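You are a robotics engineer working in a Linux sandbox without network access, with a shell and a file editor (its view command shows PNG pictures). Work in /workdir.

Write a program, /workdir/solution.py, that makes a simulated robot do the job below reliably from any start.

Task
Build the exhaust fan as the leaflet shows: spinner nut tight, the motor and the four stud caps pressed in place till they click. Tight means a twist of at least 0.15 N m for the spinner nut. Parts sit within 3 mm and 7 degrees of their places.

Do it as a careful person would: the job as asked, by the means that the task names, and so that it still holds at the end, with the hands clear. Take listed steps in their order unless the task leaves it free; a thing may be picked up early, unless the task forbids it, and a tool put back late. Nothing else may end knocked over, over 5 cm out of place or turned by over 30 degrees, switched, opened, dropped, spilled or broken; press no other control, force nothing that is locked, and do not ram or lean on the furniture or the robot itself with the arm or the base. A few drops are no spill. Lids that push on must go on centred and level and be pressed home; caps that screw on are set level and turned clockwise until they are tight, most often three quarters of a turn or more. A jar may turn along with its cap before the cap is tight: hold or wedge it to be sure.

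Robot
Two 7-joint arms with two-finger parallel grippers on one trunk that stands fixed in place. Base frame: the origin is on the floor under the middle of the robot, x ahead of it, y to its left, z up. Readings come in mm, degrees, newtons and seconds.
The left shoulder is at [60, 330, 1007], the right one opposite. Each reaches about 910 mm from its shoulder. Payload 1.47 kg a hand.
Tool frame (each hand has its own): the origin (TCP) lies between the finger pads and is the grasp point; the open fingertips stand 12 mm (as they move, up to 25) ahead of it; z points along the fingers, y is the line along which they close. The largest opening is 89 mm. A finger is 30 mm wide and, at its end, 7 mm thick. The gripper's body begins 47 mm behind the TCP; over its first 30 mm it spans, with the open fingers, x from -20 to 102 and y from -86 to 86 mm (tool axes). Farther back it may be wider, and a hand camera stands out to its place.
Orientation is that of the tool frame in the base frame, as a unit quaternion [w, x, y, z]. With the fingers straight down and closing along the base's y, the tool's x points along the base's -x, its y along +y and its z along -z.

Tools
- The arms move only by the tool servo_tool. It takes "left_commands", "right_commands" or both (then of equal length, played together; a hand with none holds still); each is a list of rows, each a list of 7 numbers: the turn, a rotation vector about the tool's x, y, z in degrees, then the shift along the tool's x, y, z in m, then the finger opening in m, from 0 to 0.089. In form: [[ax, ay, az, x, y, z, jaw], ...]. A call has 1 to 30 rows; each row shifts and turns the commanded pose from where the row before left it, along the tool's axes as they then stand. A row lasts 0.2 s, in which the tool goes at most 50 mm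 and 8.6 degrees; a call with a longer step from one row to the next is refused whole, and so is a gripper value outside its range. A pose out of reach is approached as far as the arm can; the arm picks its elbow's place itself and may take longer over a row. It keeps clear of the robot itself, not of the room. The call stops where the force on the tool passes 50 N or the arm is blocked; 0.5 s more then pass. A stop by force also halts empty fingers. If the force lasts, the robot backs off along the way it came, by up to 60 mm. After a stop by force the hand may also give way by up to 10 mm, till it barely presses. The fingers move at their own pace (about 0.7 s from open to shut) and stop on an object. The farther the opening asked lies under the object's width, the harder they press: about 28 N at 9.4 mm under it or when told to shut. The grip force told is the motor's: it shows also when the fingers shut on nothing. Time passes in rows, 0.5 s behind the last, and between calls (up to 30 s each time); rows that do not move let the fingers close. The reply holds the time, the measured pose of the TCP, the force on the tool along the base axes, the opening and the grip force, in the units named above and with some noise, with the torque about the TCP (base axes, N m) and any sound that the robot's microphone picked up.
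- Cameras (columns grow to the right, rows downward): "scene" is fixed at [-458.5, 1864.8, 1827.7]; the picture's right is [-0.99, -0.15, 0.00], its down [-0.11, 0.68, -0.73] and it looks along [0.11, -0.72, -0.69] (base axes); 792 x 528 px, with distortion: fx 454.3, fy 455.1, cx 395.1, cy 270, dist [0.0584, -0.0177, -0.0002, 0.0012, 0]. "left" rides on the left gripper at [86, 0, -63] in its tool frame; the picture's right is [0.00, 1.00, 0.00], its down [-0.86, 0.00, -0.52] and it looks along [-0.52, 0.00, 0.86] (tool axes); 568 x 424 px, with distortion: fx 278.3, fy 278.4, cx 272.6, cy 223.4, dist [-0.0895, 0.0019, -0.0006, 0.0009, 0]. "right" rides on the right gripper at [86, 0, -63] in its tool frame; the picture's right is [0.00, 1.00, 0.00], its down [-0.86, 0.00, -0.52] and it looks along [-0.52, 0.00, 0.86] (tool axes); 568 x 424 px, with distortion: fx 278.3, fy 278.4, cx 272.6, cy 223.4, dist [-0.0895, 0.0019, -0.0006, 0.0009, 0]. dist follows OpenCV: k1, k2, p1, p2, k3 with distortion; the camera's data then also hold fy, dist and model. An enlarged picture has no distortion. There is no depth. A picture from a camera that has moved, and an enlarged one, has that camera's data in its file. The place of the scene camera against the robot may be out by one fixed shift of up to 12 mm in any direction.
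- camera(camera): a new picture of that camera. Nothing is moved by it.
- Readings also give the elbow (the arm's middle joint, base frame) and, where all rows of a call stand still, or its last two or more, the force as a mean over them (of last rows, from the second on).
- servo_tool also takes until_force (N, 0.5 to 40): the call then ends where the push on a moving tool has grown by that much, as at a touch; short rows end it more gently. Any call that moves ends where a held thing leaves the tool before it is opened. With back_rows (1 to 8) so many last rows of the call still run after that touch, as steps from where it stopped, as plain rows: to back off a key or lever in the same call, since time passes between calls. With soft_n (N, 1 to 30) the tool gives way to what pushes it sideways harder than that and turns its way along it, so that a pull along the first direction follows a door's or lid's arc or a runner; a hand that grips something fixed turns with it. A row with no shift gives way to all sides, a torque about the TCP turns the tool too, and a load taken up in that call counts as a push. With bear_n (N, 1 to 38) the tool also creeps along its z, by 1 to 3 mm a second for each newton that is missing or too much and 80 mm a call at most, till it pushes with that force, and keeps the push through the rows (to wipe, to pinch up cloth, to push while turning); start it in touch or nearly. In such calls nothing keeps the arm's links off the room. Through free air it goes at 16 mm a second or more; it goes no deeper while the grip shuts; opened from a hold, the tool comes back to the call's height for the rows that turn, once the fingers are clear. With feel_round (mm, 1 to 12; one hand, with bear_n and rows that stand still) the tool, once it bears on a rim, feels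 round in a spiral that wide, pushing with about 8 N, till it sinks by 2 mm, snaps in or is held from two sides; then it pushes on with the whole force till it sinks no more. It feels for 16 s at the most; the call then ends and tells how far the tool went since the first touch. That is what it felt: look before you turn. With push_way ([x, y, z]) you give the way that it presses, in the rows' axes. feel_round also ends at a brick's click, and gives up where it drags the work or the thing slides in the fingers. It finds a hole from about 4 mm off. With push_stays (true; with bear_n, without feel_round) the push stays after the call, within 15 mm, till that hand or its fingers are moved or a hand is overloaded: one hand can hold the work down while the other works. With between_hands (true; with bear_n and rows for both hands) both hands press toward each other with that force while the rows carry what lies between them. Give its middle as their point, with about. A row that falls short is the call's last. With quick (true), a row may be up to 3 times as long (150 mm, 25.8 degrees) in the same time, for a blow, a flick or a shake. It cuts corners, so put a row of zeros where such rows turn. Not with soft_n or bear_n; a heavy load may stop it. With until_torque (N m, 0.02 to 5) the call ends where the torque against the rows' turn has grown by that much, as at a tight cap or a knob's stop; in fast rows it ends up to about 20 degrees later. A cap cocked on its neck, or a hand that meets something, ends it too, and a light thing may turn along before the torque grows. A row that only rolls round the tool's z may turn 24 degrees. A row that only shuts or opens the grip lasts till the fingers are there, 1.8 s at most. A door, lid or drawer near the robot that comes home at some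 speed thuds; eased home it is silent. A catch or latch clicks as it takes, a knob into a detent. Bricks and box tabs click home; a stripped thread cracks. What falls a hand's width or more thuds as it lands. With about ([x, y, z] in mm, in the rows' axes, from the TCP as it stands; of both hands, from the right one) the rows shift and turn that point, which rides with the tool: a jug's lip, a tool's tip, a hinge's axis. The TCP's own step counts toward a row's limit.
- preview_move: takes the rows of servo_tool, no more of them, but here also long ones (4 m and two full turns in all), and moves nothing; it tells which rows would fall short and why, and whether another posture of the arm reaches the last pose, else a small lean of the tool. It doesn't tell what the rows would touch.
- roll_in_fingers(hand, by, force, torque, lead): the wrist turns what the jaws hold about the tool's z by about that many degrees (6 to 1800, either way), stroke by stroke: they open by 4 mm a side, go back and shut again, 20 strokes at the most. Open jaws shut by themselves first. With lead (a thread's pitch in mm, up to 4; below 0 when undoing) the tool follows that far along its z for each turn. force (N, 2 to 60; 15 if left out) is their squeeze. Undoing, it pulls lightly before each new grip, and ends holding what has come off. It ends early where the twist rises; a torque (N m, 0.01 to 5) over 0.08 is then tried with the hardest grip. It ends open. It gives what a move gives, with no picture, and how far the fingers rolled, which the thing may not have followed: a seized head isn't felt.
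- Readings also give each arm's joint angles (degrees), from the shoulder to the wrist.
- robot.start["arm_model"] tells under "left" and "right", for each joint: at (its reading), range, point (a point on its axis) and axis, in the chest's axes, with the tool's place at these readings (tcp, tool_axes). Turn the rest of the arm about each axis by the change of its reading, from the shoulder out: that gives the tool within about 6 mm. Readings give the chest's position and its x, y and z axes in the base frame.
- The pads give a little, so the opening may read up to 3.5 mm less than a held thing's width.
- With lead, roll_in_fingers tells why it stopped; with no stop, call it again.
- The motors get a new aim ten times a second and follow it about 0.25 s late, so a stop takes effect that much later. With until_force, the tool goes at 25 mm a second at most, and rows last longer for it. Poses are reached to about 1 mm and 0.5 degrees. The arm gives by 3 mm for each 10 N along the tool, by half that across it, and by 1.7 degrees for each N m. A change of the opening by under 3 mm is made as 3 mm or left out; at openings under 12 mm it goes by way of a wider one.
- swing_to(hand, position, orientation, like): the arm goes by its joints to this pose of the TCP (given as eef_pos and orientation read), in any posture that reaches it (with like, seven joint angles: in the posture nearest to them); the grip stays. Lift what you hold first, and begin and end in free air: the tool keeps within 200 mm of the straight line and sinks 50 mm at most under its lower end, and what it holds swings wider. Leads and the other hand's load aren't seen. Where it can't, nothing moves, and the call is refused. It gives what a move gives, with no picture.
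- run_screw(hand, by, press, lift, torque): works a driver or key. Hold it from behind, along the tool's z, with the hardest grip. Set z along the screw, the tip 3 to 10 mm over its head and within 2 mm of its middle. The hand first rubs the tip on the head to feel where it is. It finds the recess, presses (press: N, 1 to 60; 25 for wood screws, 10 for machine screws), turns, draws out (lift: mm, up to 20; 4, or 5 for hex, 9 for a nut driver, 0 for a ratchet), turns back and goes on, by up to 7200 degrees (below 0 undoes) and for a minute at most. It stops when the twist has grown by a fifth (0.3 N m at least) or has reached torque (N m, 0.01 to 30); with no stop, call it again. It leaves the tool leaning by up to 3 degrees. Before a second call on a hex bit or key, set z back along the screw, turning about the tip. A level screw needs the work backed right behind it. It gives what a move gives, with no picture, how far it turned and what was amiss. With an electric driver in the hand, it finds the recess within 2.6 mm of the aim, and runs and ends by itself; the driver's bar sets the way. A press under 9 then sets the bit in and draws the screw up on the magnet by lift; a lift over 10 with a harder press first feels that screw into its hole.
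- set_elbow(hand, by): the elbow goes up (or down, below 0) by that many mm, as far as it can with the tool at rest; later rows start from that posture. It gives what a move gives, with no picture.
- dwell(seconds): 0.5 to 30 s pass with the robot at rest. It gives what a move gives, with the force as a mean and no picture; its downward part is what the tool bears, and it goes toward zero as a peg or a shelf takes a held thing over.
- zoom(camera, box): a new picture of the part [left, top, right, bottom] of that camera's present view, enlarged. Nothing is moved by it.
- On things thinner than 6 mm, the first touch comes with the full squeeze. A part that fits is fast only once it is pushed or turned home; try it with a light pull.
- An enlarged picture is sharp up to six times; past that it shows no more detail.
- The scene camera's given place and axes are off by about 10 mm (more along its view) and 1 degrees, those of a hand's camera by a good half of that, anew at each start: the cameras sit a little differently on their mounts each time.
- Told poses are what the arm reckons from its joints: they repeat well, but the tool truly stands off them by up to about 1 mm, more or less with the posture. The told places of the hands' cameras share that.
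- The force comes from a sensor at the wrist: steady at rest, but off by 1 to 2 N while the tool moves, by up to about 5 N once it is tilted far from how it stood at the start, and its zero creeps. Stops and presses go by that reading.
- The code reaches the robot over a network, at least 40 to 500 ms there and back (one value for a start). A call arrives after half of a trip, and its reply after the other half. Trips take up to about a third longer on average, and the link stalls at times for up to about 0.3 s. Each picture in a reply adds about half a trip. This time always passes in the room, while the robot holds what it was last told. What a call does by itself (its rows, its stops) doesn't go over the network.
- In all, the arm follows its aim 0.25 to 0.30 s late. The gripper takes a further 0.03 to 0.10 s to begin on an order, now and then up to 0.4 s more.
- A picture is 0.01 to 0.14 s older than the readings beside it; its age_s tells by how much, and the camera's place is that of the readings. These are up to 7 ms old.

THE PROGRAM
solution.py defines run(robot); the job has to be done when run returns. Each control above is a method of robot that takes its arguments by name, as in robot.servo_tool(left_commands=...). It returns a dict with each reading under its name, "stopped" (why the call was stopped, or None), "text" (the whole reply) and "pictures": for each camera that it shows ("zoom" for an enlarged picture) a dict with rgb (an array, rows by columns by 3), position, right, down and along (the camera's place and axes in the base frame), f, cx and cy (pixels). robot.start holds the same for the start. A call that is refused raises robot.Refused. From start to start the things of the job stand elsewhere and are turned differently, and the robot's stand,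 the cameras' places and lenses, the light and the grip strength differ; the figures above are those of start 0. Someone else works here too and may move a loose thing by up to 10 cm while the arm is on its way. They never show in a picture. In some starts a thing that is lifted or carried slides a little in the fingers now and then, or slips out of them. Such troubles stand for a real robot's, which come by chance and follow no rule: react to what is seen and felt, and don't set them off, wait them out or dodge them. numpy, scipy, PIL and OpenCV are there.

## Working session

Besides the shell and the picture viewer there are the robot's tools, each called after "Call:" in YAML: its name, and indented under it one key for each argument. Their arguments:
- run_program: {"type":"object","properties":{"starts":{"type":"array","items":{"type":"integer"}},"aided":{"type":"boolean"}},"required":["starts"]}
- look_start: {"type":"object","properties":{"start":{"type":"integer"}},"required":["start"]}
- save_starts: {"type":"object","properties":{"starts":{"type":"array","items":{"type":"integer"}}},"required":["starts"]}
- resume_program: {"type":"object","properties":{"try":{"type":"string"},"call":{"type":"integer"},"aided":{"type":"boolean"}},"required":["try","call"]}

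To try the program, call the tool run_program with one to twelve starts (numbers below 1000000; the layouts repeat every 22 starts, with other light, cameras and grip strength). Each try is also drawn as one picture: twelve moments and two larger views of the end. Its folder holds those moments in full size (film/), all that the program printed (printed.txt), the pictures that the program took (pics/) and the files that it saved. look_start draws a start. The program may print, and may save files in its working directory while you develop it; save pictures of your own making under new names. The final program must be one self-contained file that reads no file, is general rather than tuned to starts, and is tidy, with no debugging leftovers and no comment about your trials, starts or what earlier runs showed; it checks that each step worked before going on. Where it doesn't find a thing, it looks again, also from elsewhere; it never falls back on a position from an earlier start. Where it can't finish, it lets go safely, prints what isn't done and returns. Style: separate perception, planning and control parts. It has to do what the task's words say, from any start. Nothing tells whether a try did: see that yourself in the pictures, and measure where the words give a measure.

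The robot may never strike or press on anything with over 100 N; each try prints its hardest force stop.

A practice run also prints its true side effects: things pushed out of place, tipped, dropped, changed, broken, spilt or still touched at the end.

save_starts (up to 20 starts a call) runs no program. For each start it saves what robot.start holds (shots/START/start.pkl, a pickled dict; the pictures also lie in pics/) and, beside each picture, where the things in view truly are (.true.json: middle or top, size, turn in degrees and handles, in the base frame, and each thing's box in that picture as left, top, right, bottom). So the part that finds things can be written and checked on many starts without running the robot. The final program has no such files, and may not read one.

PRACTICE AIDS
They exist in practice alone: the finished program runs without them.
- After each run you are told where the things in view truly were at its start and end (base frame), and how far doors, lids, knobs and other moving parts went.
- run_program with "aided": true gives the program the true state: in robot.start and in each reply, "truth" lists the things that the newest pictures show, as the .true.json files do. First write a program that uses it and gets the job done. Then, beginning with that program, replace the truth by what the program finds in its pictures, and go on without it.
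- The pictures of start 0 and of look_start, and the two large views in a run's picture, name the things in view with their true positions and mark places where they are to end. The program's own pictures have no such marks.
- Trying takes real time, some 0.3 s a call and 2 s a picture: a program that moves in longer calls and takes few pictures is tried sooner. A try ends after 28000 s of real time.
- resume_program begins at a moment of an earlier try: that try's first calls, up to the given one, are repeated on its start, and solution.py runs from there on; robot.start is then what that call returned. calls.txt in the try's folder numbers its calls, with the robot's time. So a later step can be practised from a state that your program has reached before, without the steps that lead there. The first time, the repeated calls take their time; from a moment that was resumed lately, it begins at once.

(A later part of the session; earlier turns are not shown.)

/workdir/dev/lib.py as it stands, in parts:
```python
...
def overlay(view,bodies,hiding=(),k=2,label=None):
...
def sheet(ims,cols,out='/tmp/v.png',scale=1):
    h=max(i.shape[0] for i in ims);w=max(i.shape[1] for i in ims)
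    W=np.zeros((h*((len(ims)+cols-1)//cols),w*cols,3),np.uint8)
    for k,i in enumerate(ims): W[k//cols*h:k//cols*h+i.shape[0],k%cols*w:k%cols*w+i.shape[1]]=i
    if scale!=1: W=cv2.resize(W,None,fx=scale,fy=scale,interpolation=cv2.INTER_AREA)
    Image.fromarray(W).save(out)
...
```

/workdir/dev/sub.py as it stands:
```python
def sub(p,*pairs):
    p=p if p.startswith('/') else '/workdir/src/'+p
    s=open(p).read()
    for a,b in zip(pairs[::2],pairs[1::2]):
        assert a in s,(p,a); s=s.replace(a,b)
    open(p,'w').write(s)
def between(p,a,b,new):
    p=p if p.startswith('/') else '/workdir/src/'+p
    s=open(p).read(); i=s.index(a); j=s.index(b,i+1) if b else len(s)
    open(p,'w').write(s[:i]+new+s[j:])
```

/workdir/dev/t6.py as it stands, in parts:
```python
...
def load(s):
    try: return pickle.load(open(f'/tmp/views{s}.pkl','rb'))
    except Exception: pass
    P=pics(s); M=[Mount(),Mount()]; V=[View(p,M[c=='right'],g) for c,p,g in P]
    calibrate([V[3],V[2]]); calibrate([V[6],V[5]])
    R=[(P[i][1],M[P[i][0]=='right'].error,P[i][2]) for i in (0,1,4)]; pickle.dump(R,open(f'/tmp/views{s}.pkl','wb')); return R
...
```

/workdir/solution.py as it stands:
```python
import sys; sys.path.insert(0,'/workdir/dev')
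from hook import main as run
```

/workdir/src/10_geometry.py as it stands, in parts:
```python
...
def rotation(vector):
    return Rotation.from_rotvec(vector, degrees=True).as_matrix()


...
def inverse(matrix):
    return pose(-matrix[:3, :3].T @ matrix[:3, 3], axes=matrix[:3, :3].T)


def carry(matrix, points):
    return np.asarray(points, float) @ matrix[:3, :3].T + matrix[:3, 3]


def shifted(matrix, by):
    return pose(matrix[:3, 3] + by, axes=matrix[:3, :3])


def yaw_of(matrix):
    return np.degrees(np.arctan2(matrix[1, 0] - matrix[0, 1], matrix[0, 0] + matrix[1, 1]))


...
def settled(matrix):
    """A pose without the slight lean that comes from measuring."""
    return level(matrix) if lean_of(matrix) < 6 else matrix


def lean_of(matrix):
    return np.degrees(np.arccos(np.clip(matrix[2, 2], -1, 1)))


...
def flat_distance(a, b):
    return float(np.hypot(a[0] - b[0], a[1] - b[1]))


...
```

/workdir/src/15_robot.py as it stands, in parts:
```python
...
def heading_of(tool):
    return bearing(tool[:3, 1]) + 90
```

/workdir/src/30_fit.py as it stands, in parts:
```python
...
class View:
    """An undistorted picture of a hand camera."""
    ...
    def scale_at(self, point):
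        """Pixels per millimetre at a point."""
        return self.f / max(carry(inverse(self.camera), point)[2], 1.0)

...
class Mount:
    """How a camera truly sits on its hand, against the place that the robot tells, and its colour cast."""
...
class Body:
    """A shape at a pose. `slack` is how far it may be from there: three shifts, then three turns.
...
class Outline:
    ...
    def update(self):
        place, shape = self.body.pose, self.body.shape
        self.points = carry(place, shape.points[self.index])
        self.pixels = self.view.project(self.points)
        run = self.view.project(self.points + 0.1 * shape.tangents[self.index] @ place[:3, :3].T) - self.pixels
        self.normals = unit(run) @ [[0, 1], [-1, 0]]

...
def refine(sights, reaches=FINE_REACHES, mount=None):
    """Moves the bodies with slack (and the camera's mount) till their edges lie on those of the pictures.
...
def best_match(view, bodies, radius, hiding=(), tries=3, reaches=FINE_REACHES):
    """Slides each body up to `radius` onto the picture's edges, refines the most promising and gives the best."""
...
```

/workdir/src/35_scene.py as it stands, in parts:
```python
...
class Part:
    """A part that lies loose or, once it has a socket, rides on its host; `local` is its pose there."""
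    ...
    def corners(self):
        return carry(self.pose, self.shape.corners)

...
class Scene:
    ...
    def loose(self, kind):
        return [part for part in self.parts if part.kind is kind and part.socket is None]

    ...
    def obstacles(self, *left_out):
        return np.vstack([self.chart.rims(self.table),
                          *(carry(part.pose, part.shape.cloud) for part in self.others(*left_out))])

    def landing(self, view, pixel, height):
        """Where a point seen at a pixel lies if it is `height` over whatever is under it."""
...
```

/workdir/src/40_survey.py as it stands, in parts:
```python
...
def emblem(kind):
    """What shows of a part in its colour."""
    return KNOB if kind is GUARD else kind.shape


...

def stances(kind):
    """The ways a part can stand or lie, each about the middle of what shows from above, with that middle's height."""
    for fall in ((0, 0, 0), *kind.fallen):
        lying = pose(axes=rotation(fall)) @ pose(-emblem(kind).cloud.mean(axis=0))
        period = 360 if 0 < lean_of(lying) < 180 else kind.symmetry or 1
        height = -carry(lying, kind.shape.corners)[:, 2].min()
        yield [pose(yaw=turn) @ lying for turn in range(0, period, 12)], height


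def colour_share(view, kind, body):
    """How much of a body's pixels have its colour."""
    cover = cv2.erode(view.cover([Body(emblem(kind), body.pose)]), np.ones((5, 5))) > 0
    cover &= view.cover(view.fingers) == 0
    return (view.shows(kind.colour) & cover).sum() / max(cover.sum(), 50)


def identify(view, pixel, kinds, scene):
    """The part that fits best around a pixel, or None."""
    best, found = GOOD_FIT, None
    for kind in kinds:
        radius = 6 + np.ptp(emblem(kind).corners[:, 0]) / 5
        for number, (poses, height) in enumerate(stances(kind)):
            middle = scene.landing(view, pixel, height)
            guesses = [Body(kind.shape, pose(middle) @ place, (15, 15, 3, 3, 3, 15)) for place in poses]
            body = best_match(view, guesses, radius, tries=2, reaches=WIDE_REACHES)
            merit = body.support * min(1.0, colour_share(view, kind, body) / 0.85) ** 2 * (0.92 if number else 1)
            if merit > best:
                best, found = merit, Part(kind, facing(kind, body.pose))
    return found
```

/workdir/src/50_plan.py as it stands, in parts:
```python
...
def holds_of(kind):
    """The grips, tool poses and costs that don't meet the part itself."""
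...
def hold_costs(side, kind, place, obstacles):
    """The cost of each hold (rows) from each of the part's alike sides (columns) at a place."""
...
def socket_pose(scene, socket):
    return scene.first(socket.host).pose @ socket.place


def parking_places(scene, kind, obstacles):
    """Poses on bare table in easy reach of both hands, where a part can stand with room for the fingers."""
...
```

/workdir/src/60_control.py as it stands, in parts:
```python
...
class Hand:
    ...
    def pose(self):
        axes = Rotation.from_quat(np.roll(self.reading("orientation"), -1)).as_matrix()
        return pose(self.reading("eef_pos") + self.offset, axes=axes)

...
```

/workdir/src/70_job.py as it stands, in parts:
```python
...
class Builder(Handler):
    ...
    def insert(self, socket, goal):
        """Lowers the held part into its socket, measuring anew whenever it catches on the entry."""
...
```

View /tmp/v.png

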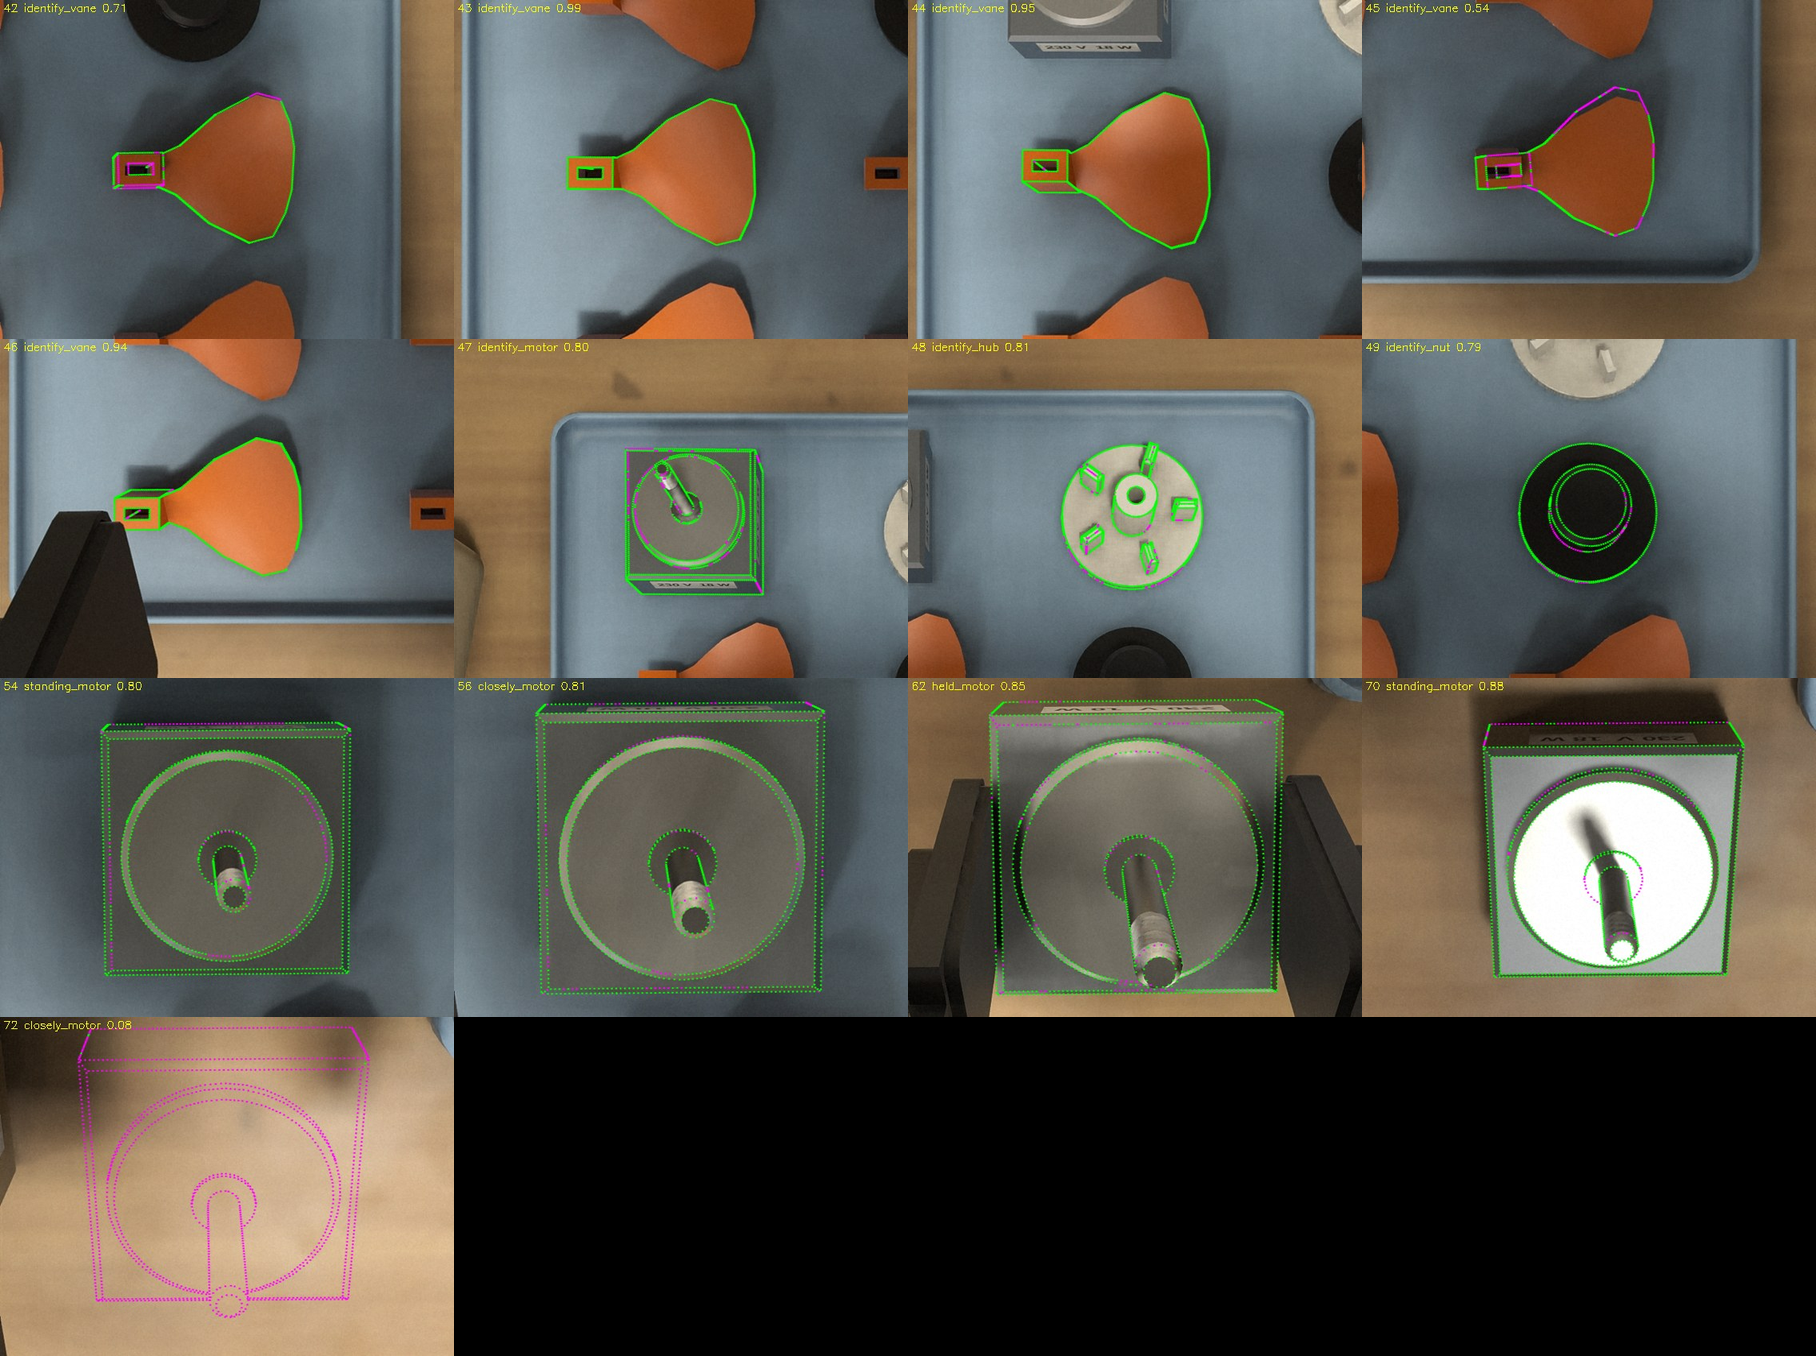

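```bash
cd /workdir; head -12 runs/024_start1/log.txt | cut -c1-700; python - <<'E'
import pickle
L=pickle.load(open('/workdir/runs/024_start1/rec.pkl','rb'))
for i in (0,1,2,8,9,10,11):
    n,kw,r=L[i]; print(i,n,r['left_joint angles'],r['left_elbow'],r['right_joint angles'],r['right_elbow'],r['right_eef_pos'])
print(L[9][2]['text'])
E
python - <<'E'
import pickle,glob
for s in range(22):
    try: d=pickle.load(open(f'/workdir/shots/{s}/start.pkl','rb'))
    except Exception as e: print(s,e); continue
    print(s,d['left_joint angles'],d['left_eef_pos'],'|',d['right_joint angles'],d['right_eef_pos'],d['right_elbow'])
E
```

```text
   1    3.7 l swing 0 {'position': [660.0, 356.40000000000003, 960.0], 'orientation': [0.0, 0.9848077530122081, 0.0, 0.17364817766693033], 'like': [0, 15, 0, 105, 0, 40, 0]} [660.5, 355.9, 959.6] h-0.1 t19.8 F [-0.3, 0.0, 0.2] M [-0.01, -0.04, -0.02] g 88.7 
   2    4.6 l servo 1  [659.9, 357.5, 961.2] h-0.0 t20.5 F [0.0, -0.1, 0.0] M [0.01, -0.01, -0.01] g 88.7 
   3    6.1 l servo 1  [659.6, 357.3, 960.6] h-0.1 t20.0 F [0.3, -0.1, 0.1] M [0.0, 0.03, -0.01] g 30.1 
   4    7.0 l servo 1  [659.6, 357.3, 960.7] h-0.1 t20.0 F [0.2, 0.0, 0.0] M [-0.01, 0.02, -0.01] g 30.1 
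   6    8.4 l servo 1  [659.6, 357.3, 960.7] h-0.1 t20.0 F [0.1, 0.1, 0.0] M [-0.02, 0.0, -0.02] g 79.2 
   7    9.3 l servo 1  [659.6, 357.3, 960.7] h-0.1 t20.0 F [-0.1, -0.1, -0.1] M [0.0, -0.01, -0.01] g 79.2 
   9   12.6 r swing 0 {'position': [660.0, -356.40000000000003, 960.0], 'orientation': [0.0, 0.9848077530122081, 0.0, 0.17364817766693033], 'like': [0, 15, 0, 105, 0, 40, 0]} [549.8, -528.6, 1090.8] h-89.5 t11.1 F [-0.4, 1.0, 1.1] M [-0.2, -0.03, -0.01] g 88.7 stops so far: 1, the hardest at 65 N | stopped (right hand): the force on the tool passed its limit at 65 N (the readings are from after the stop); the commanded pose is now the measured one
  10   16.1 r servo14  [660.7, -356.4, 961.6] h-0.0 t20.0 F [0.0, 0.2, 0.4] M [-0.03, 0.02, 0.0] g 88.7 stops so far: 1, the hardest at 65 N
  11   17.6 r servo 1  [660.6, -356.5, 961.5] h-0.1 t20.0 F [0.2, 0.2, 0.0] M [-0.03, 0.03, 0.0] g 30.1 stops so far: 1, the hardest at 65 N
  12   18.4 r servo 1  [660.6, -356.5, 961.5] h-0.1 t20.0 F [0.2, 0.1, 0.0] M [-0.02, 0.03, 0.0] g 30.1 stops so far: 1, the hardest at 65 N
  14   19.9 r servo 1  [660.6, -356.4, 961.5] h-0.1 t20.0 F [0.2, 0.2, 0.0] M [-0.02, 0.03, 0.0] g 79.9 stops so far: 1, the hardest at 65 N
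  15   20.8 r servo 1  [660.6, -356.4, 961.5] h-0.1 t20.0 F [0.2, 0.2, -0.1] M [-0.03, 0.03, -0.01] g 79.9 stops so far: 1, the hardest at 65 N
0 start [40.3, -12.1, -13.1, 113.5, -2.8, 78.2, -152.0] [58.9, 347.1, 1304.0] [-36.4, -10.2, -4.5, 90.2, -0.8, 99.9, 139.0] [57.0, -332.9, 1305.0] [358.9, -596.2, 1193.1]
1 swing_to [-1.5, 12.5, -1.3, 109.5, 1.8, 38.3, -4.0] [173.9, 334.1, 1282.0] [-36.4, -10.2, -4.5, 90.2, -0.8, 99.9, 139.0] [57.0, -332.9, 1305.0] [358.9, -596.2, 1193.1]
2 servo_tool [-1.8, 12.0, -1.2, 110.2, 2.5, 37.4, -4.6] [171.9, 335.1, 1283.0] [-36.4, -10.2, -4.5, 90.2, -0.8, 99.9, 139.0] [57.0, -332.9, 1305.0] [358.9, -596.2, 1193.0]
0 [38.6, -17.8, -15.3, 126.2, -4.9, 71.0, -154.4] [422.3, 189.0, 1016.4] | [82.0, -26.1, -49.1, 120.5, -19.8, 78.0, -139.7] [427.9, -176.9, 1038.4] [86.1, -433.1, 1285.0]
1 [40.3, -12.1, -13.1, 113.5, -2.8, 78.2, -152.0] [438.2, 149.3, 1064.3] | [-36.4, -10.2, -4.5, 90.2, -0.8, 99.9, 139.0] [358.9, -596.2, 1193.1] [57.0, -332.9, 1305.0]
2 [38.8, -17.5, -15.2, 124.6, -4.7, 72.4, -154.1] [424.0, 186.4, 1025.1] | [63.3, -31.2, -24.9, 121.5, -12.6, 87.3, -137.8] [353.4, -167.9, 1095.3] [29.9, -438.9, 1282.1]
3 [61.3, -24.8, -22.8, 119.8, -9.4, 83.3, -138.6] [366.8, 136.8, 1083.0] | [-42.2, -36.8, -2.6, 140.4, -1.6, 76.4, 136.1] [265.5, -539.7, 1021.1] [-41.0, -242.1, 1272.9]
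4 [86.6, -43.9, -46.0, 117.2, -30.1, 95.8, -133.5] [397.1, 237.5, 1097.5] | [-45.9, -31.4, 5.3, 111.4, 2.8, 99.9, 139.1] [293.3, -508.2, 1172.5] [-12.1, -248.9, 1284.0]
5 [60.5, -19.8, -21.2, 116.8, -7.1, 81.9, -138.5] [375.5, 110.5, 1080.2] | [77.0, -37.6, -43.4, 121.3, -24.9, 88.2, -138.7] [400.8, -232.0, 1074.6] [61.9, -482.8, 1262.1]
6 [78.5, -19.4, -60.4, 119.0, -17.7, 71.7, -154.7] [483.9, 250.5, 1008.0] | [60.7, -20.9, -21.4, 116.2, -7.5, 83.4, -138.6] [373.4, -117.0, 1088.2] [48.0, -390.0, 1298.0]
7 [39.5, -15.3, -14.4, 120.8, -3.9, 74.1, -153.3] [430.0, 171.2, 1036.7] | [-42.5, -35.6, -2.3, 128.4, -1.4, 87.2, 135.8] [264.5, -541.2, 1089.2] [-36.0, -244.9, 1276.1]
8 [36.8, -22.0, -14.8, 116.6, -5.5, 84.8, -156.5] [409.3, 216.1, 1096.5] | [42.7, -8.0, -13.3, 113.5, -1.9, 74.2, -150.0] [446.4, -121.0, 1039.4] [76.0, -332.0, 1303.8]
9 [79.3, -21.0, -62.9, 121.1, -19.9, 69.9, -155.0] [485.1, 265.1, 993.4] | [82.2, -25.6, -50.2, 123.3, -20.2, 74.7, -139.6] [428.1, -175.3, 1018.7] [87.1, -430.8, 1286.1]
10 [38.7, -18.1, -14.7, 119.0, -4.6, 78.6, -154.4] [422.8, 188.5, 1062.3] | [82.0, -28.8, -47.2, 116.4, -20.8, 84.4, -139.3] [422.4, -188.8, 1073.7] [82.8, -443.7, 1281.0]
11 [38.9, -17.8, -14.9, 120.2, -4.6, 77.1, -154.3] [423.6, 186.4, 1053.1] | [58.3, -25.7, -20.7, 119.0, -9.0, 85.2, -139.7] [364.1, -146.3, 1093.6] [32.0, -410.2, 1291.9]
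12 [44.6, -30.5, -22.9, 121.1, -11.4, 87.4, -154.9] [386.6, 254.3, 1098.1] | [47.3, -17.1, -9.8, 112.9, -2.9, 84.0, -141.8] [377.8, -103.6, 1096.5] [42.0, -363.0, 1302.1]
13 [60.7, -20.2, -21.7, 119.5, -7.5, 79.6, -138.3] [375.2, 113.0, 1064.8] | [83.5, -27.5, -49.4, 119.2, -20.9, 80.0, -138.8] [426.8, -178.9, 1048.6] [88.1, -439.1, 1283.1]
14 [37.7, -22.4, -16.3, 126.2, -6.3, 75.4, -155.8] [410.6, 214.0, 1038.6] | [-67.6, 26.1, 93.8, 111.4, -27.4, 72.5, -144.6] [521.7, -209.7, 987.6] [155.9, -426.0, 1271.9]
15 [39.2, -17.1, -14.9, 121.8, -4.5, 74.8, -153.9] [425.3, 182.1, 1040.0] | [8.6, -1.8, 3.6, 115.2, 0.1, 66.5, -167.8] [514.0, -231.2, 990.2] [102.0, -320.0, 1301.8]
16 [39.6, -10.7, -13.0, 123.8, -2.6, 66.7, -152.2] [438.2, 148.2, 993.1] | [92.0, -39.5, -60.5, 125.6, -34.3, 78.6, -134.1] [439.3, -220.2, 999.3] [110.9, -495.0, 1250.1]
17 [39.7, -14.0, -13.6, 114.5, -3.3, 79.0, -152.8] [433.9, 161.7, 1068.3] | [85.0, -38.6, -49.5, 113.8, -28.4, 93.2, -139.1] [423.7, -245.9, 1097.2] [86.1, -489.0, 1256.9]
18 [26.7, -5.9, 2.1, 119.8, 0.2, 66.1, -151.3] [448.1, 116.1, 989.6] | [109.8, -40.0, -86.4, 98.3, -40.0, 85.9, -152.1] [568.5, -333.9, 1021.5] [171.9, -487.1, 1233.0]
19 [40.4, -11.7, -13.1, 115.4, -2.7, 76.0, -151.9] [438.8, 146.9, 1049.9] | [58.7, -26.3, -21.2, 120.1, -9.2, 84.7, -139.6] [362.6, -147.6, 1089.1] [32.0, -413.1, 1290.9]
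20 [40.3, -10.5, -12.7, 117.9, -2.6, 72.4, -151.5] [441.2, 140.8, 1027.6] | [83.9, -25.9, -48.9, 115.4, -19.3, 82.8, -139.6] [428.2, -174.2, 1068.3] [89.3, -430.9, 1286.0]
21 [40.8, -7.9, -11.8, 116.5, -1.7, 71.2, -150.3] [446.1, 123.3, 1020.7] | [80.6, -30.1, -49.9, 127.0, -23.5, 74.8, -138.6] [419.7, -195.0, 1009.2] [79.9, -453.1, 1277.0]Traceback (most recent call last):
  File "<stdin>", line 4, in <module>
KeyError: 'left_joint angles'
```

View /workdir/runs/024_start1/film.png

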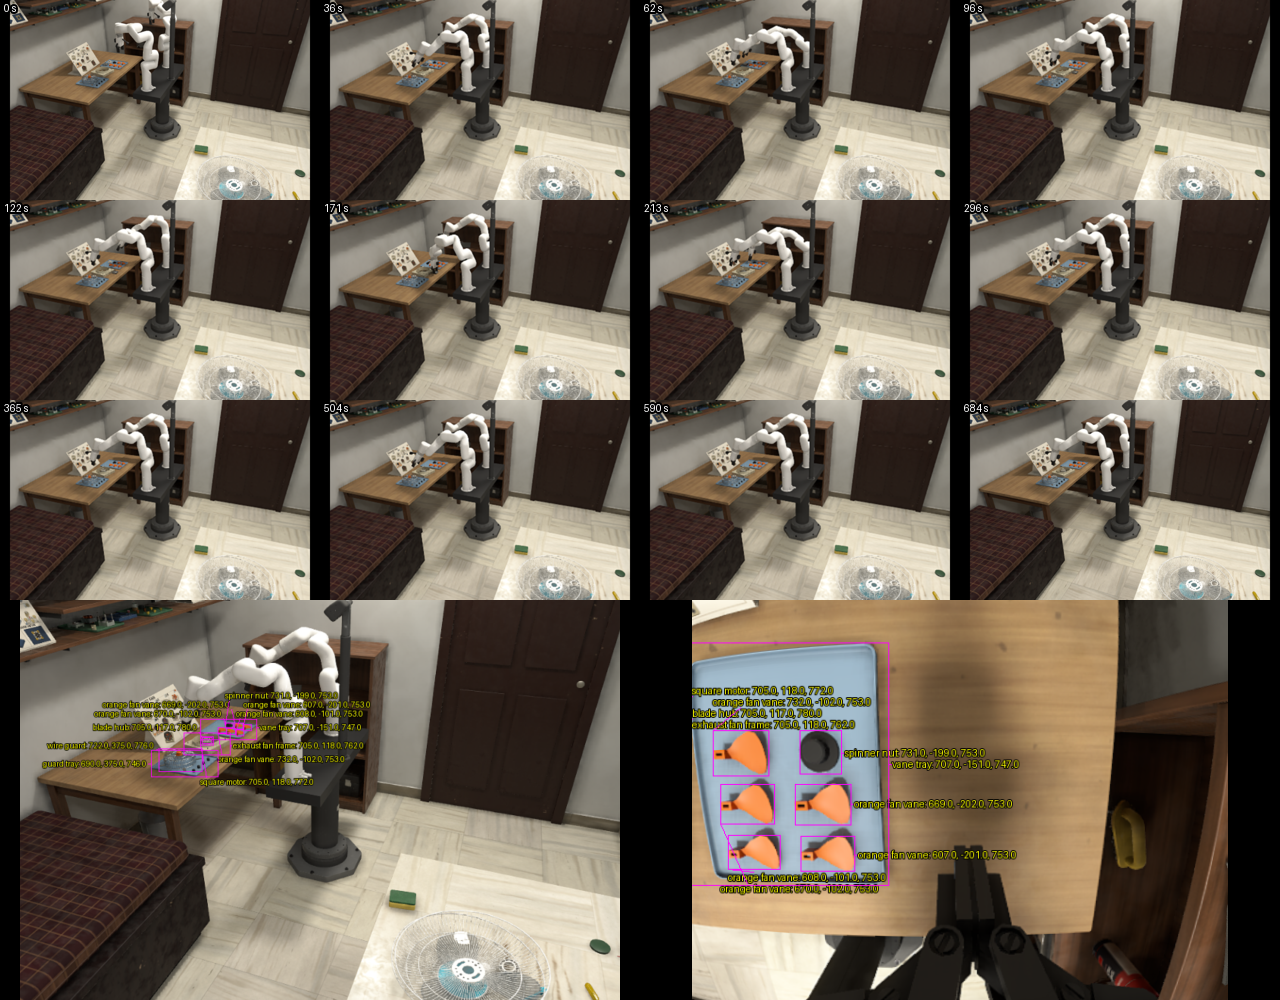

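```bash
cd /workdir; cat > dev/off.py <<'E'
"""dev: offline access to a run"""
import os,sys; sys.path.insert(0,'/workdir/dev')
from lib import *
np.set_printoptions(suppress=True,linewidth=200,precision=2)
K=[FRAME,HUB,VANE,GUARD,MOTOR,NUT,CAP]
class Run:
    def __init__(s,name):
        s.dir=glob.glob(f'/workdir/runs/{name}*')[0]; s.L=pickle.load(open(s.dir+'/rec.pkl','rb'))
        s.cps=sorted(int(f.split('_')[-1][:-4]) for f in glob.glob(s.dir+'/cp_*.pkl'))
        first=[l for l in open(s.dir+'/log.txt') if l[:4].strip().isdigit()][0]; n=next(i for i,e in enumerate(s.L) if i and e[0]!='zoom'); s.first=int(first[:4])-n
    def cp(s,call): return pickle.load(open(f'{s.dir}/cp_{call}.pkl','rb'))
    def scene(s,call):
        d=s.cp(call); S=Scene(); S.table=d['table']; vars(S.chart).update(d['chart']); S.parts=[Part(K[p[0]],p[1]) for p in d['parts']]
        for p,(_,_,h,k,f) in zip(S.parts,d['parts']):
            if h is not None: p.host=S.parts[h]
            if k is not None: p.socket=SOCKETS[k]
            p.checked,p.fast,p.efforts,p.faulty=f[:4]
        return S
    def view(s,call):
        n,kw,r=s.L[call-s.first]; assert n=='zoom',n; side=kw['camera']; m=Mount(); vars(m).update(s.cp(s.cps[-1])['hands'][side=='right'][0])
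        gap=next(e[2][side+'_finger_gap'] for e in s.L[call-s.first::-1] if side+'_finger_gap' in e[2])
        return View(r['pictures']['zoom'],m,gap)
E
cat > /tmp/a.py <<'E'
import sys; sys.path.insert(0,'/workdir/dev')
from off import *
R=Run('024'); S=R.scene(52); keep=[p for p in S.parts if p.kind is not VANE]; S.parts=keep
ims=[]
for c in (42,45,101,102):
    v=R.view(c); pixel=v.size/2
    for number,(poses,height) in enumerate(stances(VANE)):
        middle=S.landing(v,pixel,height)
        g=[Body(VANE.shape,pose(middle)@p,(15,15,3,3,3,15)) for p in poses]
        b=best_match(v,g,6+np.ptp(VANE.shape.corners[:,0])/5,tries=2,reaches=WIDE_REACHES)
        print(c,number,middle,round(b.support,2),b.pose[:3,3],round(yaw_of(b.pose),1),round(lean_of(b.pose),1),round(colour_share(v,VANE,b),2), v.scale_at(middle))
        if number==0: ims.append(overlay(v,[b],k=1))
    b=Body(VANE.shape,pose([667.9 if c==42 else 606.5 if c!=101 else 731.3,-176.3 if c!=101 else -77,744.5],-90.6)@pose(axes=rotation([0,2,0])),(15,15,3,3,3,15)); refine([(v,[b],[])],FINE_REACHES); print('   true start',round(b.support,2),b.pose[:3,3],round(lean_of(b.pose),1)); ims.append(overlay(v,[b],k=1))
sheet(ims,4,scale=.8)
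E
python /tmp/a.py
```

```text
42 0 [ 668.71 -207.76  754.65] 0.5 [ 670.31 -176.84  743.02] -93.4 2.7 0.97 3.6549772507381433
42 1 [ 668.71 -208.05  752.27] 0.84 [ 668.14 -176.15  746.46] -89.9 5.1 0.99 3.6263726697072225
42 2 [ 668.69 -206.77  762.81] 0.29 [ 641.31 -204.46  752.49] 11.5 87.8 0.7 3.7568470103480056
   true start 0.95 [ 668.45 -176.31  744.83] 2.2
45 0 [ 606.12 -207.59  754.65] 0.5 [ 609.75 -176.26  744.59] -95.2 1.8 0.92 3.6442609733587235
45 1 [ 605.63 -207.88  752.27] 0.57 [ 604.69 -176.18  749.05] -87.2 16.5 0.96 3.6157401823366984
45 2 [ 607.79 -206.61  762.81] 0.27 [ 582.32 -195.97  752.24] -5.7 85.8 0.69 3.7458323407910865
   true start 0.96 [ 606.57 -175.91  744.17] 2.0
101 0 [ 731.61 -106.8   754.65] 0.47 [734.17 -77.99 746.01] -95.6 1.5 0.86 3.617773898324316
101 1 [ 732.11 -106.29  752.27] 0.88 [730.04 -76.54 745.38] -88.8 6.7 0.87 3.589468558193712
101 2 [ 729.91 -108.57  762.81] 0.35 [746.59 -75.61 753.52] -49.3 89.8 0.35 3.7185769335243273
   true start 0.94 [731.1  -77.   744.71] 2.6
102 0 [ 605.87 -207.55  754.65] 0.57 [ 607.5  -176.46  742.44] -93.2 2.9 0.95 3.6106486916012908
102 1 [ 605.37 -207.83  752.27] 0.58 [ 604.2  -176.4   748.33] -87.6 16.1 0.96 3.5823991068591243
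102 2 [ 607.57 -206.59  762.81] 0.24 [ 586.79 -189.89  753.57] -10.3 89.0 0.71 3.711253165631912
   true start 0.97 [ 606.15 -175.96  744.36] 2.4
```

View /tmp/v.png

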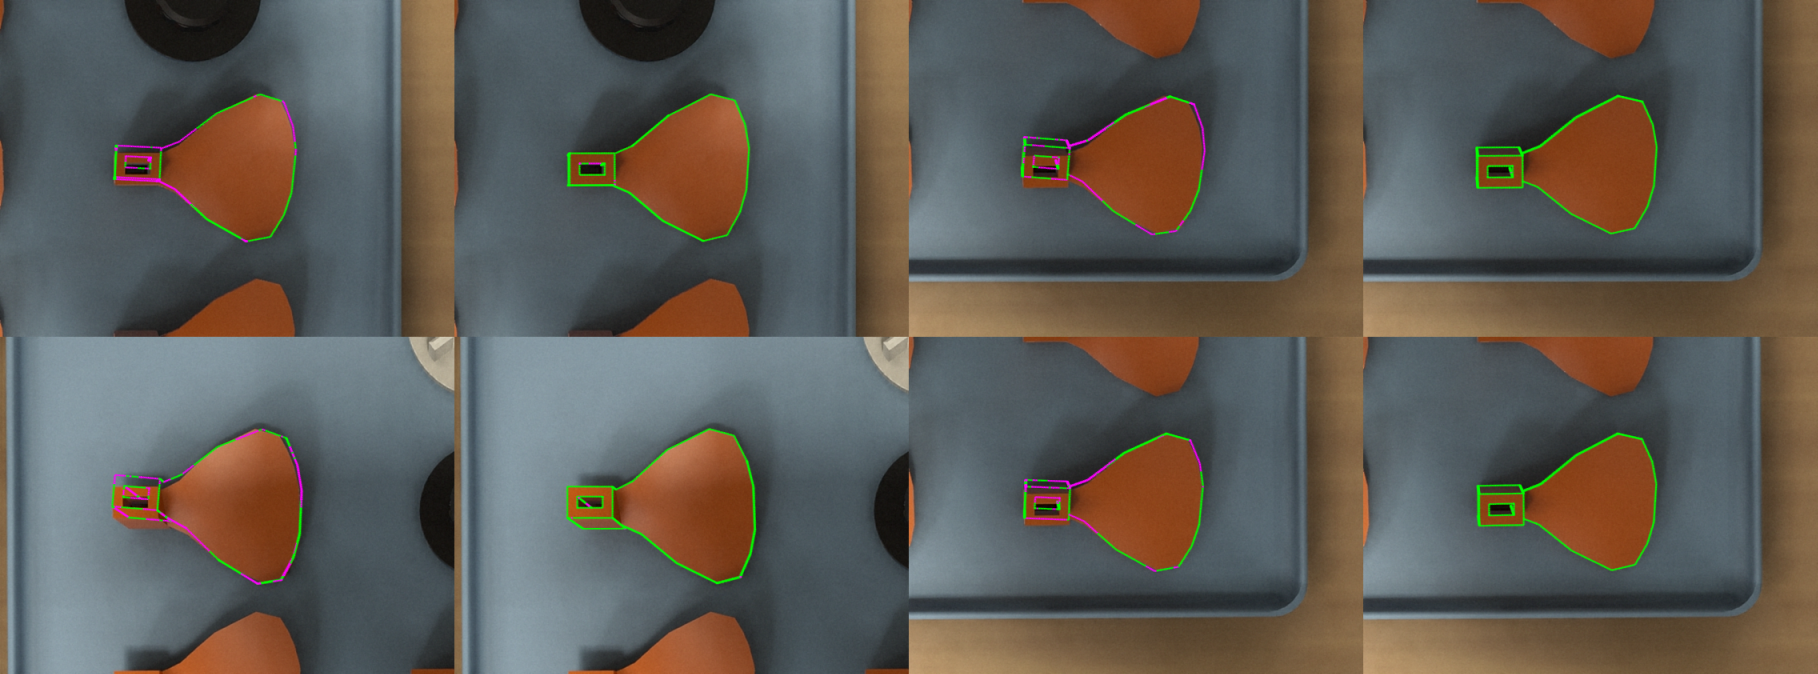

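```bash
cd /workdir; python - <<'E'
import sys; sys.path.insert(0,'dev')
from sub import *
between('40_survey.py','def stances(kind)','def colour_share','''def stances(kind):
    """The ways a part can stand or lie, each about the middle of what shows from above, with that middle's height."""
    for fall in ((0, 0, 0), *kind.fallen):
        lying = pose(axes=rotation(fall)) @ pose(-emblem(kind).cloud.mean(axis=0))
        yield lying, -carry(lying, kind.shape.corners)[:, 2].min()


def fit_stance(view, kind, lying, middle):
    """Fits a part that lies in a given way somewhere near a point, first in coarse turns, then in fine ones."""
    period = 360 if 0 < lean_of(lying) < 180 else kind.symmetry or 1
    radius, turns = 6 + np.ptp(emblem(kind).corners[:, 0]) / 5, range(0, period, 12)
    for tries in (1, 2):
        guesses = [Body(kind.shape, pose(middle, turn) @ lying, (15, 15, 3, 3, 3, 15)) for turn in turns]
        body = best_match(view, guesses, radius, tries=tries, reaches=WIDE_REACHES)
        if period == 1:
            break
        turns = yaw_of(body.pose @ inverse(lying)) + np.arange(-9, 10, 1.5)
    return body


''')
sub('40_survey.py','''        radius = 6 + np.ptp(emblem(kind).corners[:, 0]) / 5
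        for number, (poses, height) in enumerate(stances(kind)):
            middle = scene.landing(view, pixel, height)
            guesses = [Body(kind.shape, pose(middle) @ place, (15, 15, 3, 3, 3, 15)) for place in poses]
            body = best_match(view, guesses, radius, tries=2, reaches=WIDE_REACHES)
''','''        for number, (lying, height) in enumerate(stances(kind)):
            body = fit_stance(view, kind, lying, scene.landing(view, pixel, height))
''')
E
cat > /tmp/a.py <<'E'
import sys; sys.path.insert(0,'/workdir/dev')
from off import *
R=Run('024'); S=R.scene(52); S.parts=S.parts[:1]
for c in (25,28,42,43,44,45,46,47,48,49,99,101,102):
    v=R.view(c); pixel=v.size/2; t=time.time()
    p=identify(v,pixel,[GUARD] if c==25 else [CAP] if c==28 else [MOTOR,HUB,NUT] if 47<=c<=49 else [VANE],S)
    b=Body(p.shape,p.pose,(.1,)*6); refine([(v,[b],[])],(2.5,))
    print(c,p.kind.name,round(b.support,2),p.position,round(yaw_of(p.pose),1),round(lean_of(p.pose),1),round(time.time()-t,1))
E
python /tmp/a.py
```

```text
25 guard 0.92 [722.7  372.86 744.84] -89.9 0.5 0.7
28 stud cap 0.95 [590.3  297.9  744.71] -89.9 0.4 0.3
42 vane 0.95 [ 668.46 -176.31  744.87] -90.3 2.2 0.8
43 vane 0.99 [669.69 -76.5  744.66] -90.6 2.0 0.7
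44 vane 0.95 [731.46 -77.11 744.67] -90.6 2.0 0.7
45 vane 0.96 [ 606.59 -175.91  744.21] -90.5 2.0 0.8
46 vane 0.94 [607.4  -75.84 744.03] -90.4 2.2 0.8
47 motor 0.78 [799.89 -91.54 744.72] -90.5 1.5 2.6
48 hub 0.81 [ 798.42 -197.67  743.85] -90.5 0.1 2.7
49 spinner nut 0.79 [ 730.51 -197.08  743.92] -90.7 0.3 2.8
99 vane 0.92 [ 668.02 -176.44  745.19] -90.4 2.5 0.8
101 vane 0.94 [731.07 -77.1  744.75] -90.5 2.3 0.8
102 vane 0.96 [ 606.16 -175.96  744.41] -90.5 2.4 0.8
```

```bash
cd /workdir; cat > /tmp/a.py <<'E'
import sys; sys.path.insert(0,'/workdir/dev')
from off import *
R=Run('024'); S=R.scene(230)
socket=SOCKETS[2]; part=min(S.loose(VANE),key=lambda p:flat_distance(p.position,SHOULDERS['left']))
kind,ob,start=VANE,S.obstacles(part),settled(part.pose); goal=socket_pose(S,socket)
print(fmt(goal),fmt(start),S.chart.trays)
for (g,h,c),a,b,r in zip(holds_of(VANE),hold_costs('left',kind,shifted(goal,UP*7),ob),hold_costs('left',kind,start,ob),hold_costs('right',kind,start,ob)):
    print(g.floor,g.centre,round(heading_of(h)),round(180-lean_of(h)),round(c,2),a,b,r)
print([fmt(p) for p in parking_places(S,kind,ob)][:2])
E
python /tmp/a.py | cut -c1-200 | head -70
```

```text
[700.75, 95.77, 774.36] rv[-0.0, -0.0, -101.3] [607.11, -75.87, 744.16] rv[-0.0, -0.0, -90.4] [array([[552., 492.],
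       [552., 252.],
       [828., 252.],
       [828., 492.]], dtype=float32), array([[ 562.99, -271.33],
       [ 844.89, -277.88],
       [ 850.6 ,  -32.15],
       [ 568.71,  -25.6 ]], dtype=float32)]
3 -9.5 0 0 0.38 [inf] [0.28] [1.15]
3 -9.5 0 5 0.71 [inf] [0.43] [1.31]
3 -9.5 0 10 1.04 [inf] [0.3] [1.17]
3 -9.5 0 15 1.38 [inf] [0.41] [1.28]
3 -9.5 0 20 1.71 [inf] [0.61] [1.48]
3 -9.5 0 25 2.04 [inf] [0.62] [1.5]
3 -9.5 0 30 2.38 [inf] [0.3] [1.18]
3 -9.5 0 35 2.71 [inf] [0.65] [2.05]
3 -9.5 0 40 3.04 [inf] [0.65] [3.13]
3 -9.5 180 0 0.38 [inf] [1.34] [0.38]
3 -9.5 180 5 0.71 [inf] [1.67] [0.48]
3 -9.5 180 10 1.04 [inf] [3.06] [0.65]
3 -9.5 180 15 1.38 [inf] [inf] [0.37]
3 -9.5 180 20 1.71 [inf] [inf] [0.53]
3 -9.5 180 25 2.04 [inf] [inf] [0.79]
3 -9.5 180 30 2.38 [inf] [inf] [0.62]
3 -13 0 0 1.54 [inf] [0.29] [1.16]
3 -13 0 5 1.88 [inf] [0.35] [1.22]
3 -13 0 10 2.21 [inf] [0.34] [1.22]
3 -13 0 15 2.54 [inf] [0.48] [1.35]
3 -13 0 20 2.88 [inf] [0.7] [1.58]
3 -13 0 25 3.21 [inf] [0.4] [1.28]
3 -13 0 30 3.54 [inf] [0.43] [1.31]
3 -13 0 35 3.88 [inf] [0.8] [2.38]
3 -13 0 40 4.21 [inf] [0.46] [3.14]
3 -13 180 0 1.54 [inf] [1.33] [0.37]
3 -13 180 5 1.88 [inf] [1.47] [0.46]
3 -13 180 10 2.21 [inf] [2.83] [0.6]
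3 -13 180 15 2.54 [inf] [inf] [0.55]
3 -13 180 20 2.88 [inf] [inf] [0.44]
3 -13 180 25 3.21 [inf] [inf] [0.68]
3 -13 180 30 3.54 [inf] [inf] [0.84]
3 -13 180 35 3.88 [inf] [inf] [0.34]
3 -13 180 40 4.21 [inf] [inf] [0.73]
3 -16.5 0 0 2.71 [inf] [0.29] [1.16]
3 -16.5 0 5 3.04 [inf] [0.31] [1.19]
3 -16.5 0 10 3.38 [inf] [0.39] [1.27]
3 -16.5 0 15 3.71 [inf] [0.54] [1.42]
3 -16.5 0 20 4.04 [inf] [0.69] [1.57]
3 -16.5 0 25 4.38 [inf] [0.27] [1.16]
3 -16.5 0 30 4.71 [inf] [0.55] [1.44]
3 -16.5 0 35 5.04 [inf] [0.82] [2.59]
3 -16.5 0 40 5.38 [inf] [0.27] [inf]
3 -16.5 180 0 2.71 [inf] [1.33] [0.37]
3 -16.5 180 5 3.04 [inf] [1.39] [0.43]
3 -16.5 180 10 3.38 [inf] [2.6] [0.56]
3 -16.5 180 15 3.71 [inf] [inf] [0.73]
3 -16.5 180 20 4.04 [inf] [inf] [0.35]
3 -16.5 180 25 4.38 [inf] [inf] [0.57]
3 -16.5 180 30 4.71 [inf] [inf] [0.89]
3 -16.5 180 35 5.04 [inf] [inf] [0.5]
3 -16.5 180 40 5.38 [inf] [inf] [0.56]
11 -9.5 0 0 1.38 [inf] [0.25] [1.11]
11 -9.5 0 5 1.71 [inf] [0.25] [1.12]
11 -9.5 0 10 2.04 [inf] [0.25] [1.12]
11 -9.5 0 15 2.38 [2.43] [0.25] [1.12]
11 -9.5 0 20 2.71 [2.45] [0.25] [1.13]
11 -9.5 0 25 3.04 [inf] [0.25] [1.13]
11 -9.5 0 30 3.38 [2.45] [0.25] [1.13]
11 -9.5 0 35 3.71 [inf] [0.25] [1.67]
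11 -9.5 0 40 4.04 [2.45] [0.25] [2.74]
11 -9.5 180 0 1.38 [inf] [1.3] [0.34]
11 -9.5 180 5 1.71 [2.13] [1.57] [0.34]
```

```bash
cd /workdir; ls runs/01[0-9]* -d; ls runs/016*/ | grep -v jpg | head -20; grep -n "Grip(10.6\|vane {k" -r runs/*/solution.py 2>/dev/null | head; for r in 014 015 016 017 018; do echo $r; grep -c "held vane" runs/$r*/log.txt; done
```

```text
runs/010_start1
runs/010_start10
runs/010_start14
runs/010_start18
runs/010_start2
runs/010_start3
runs/010_start4
runs/010_start5
runs/010_start6
runs/010_start7
runs/010_start8
runs/010_start9
runs/011_start0
runs/012_start0
runs/013_start0
runs/014_start0
runs/015_start0
runs/016_start0
runs/017_start0
runs/018_start0
runs/019_start0
calls.txt
cp_nut.pkl
cp_nuton.pkl
cp_vane4.pkl
cp_vane5.pkl
film
film.png
log.txt
pics
printed.txt
rec.pkl
solution.py
014
1
015
3
016
6
017
0
018
0
```

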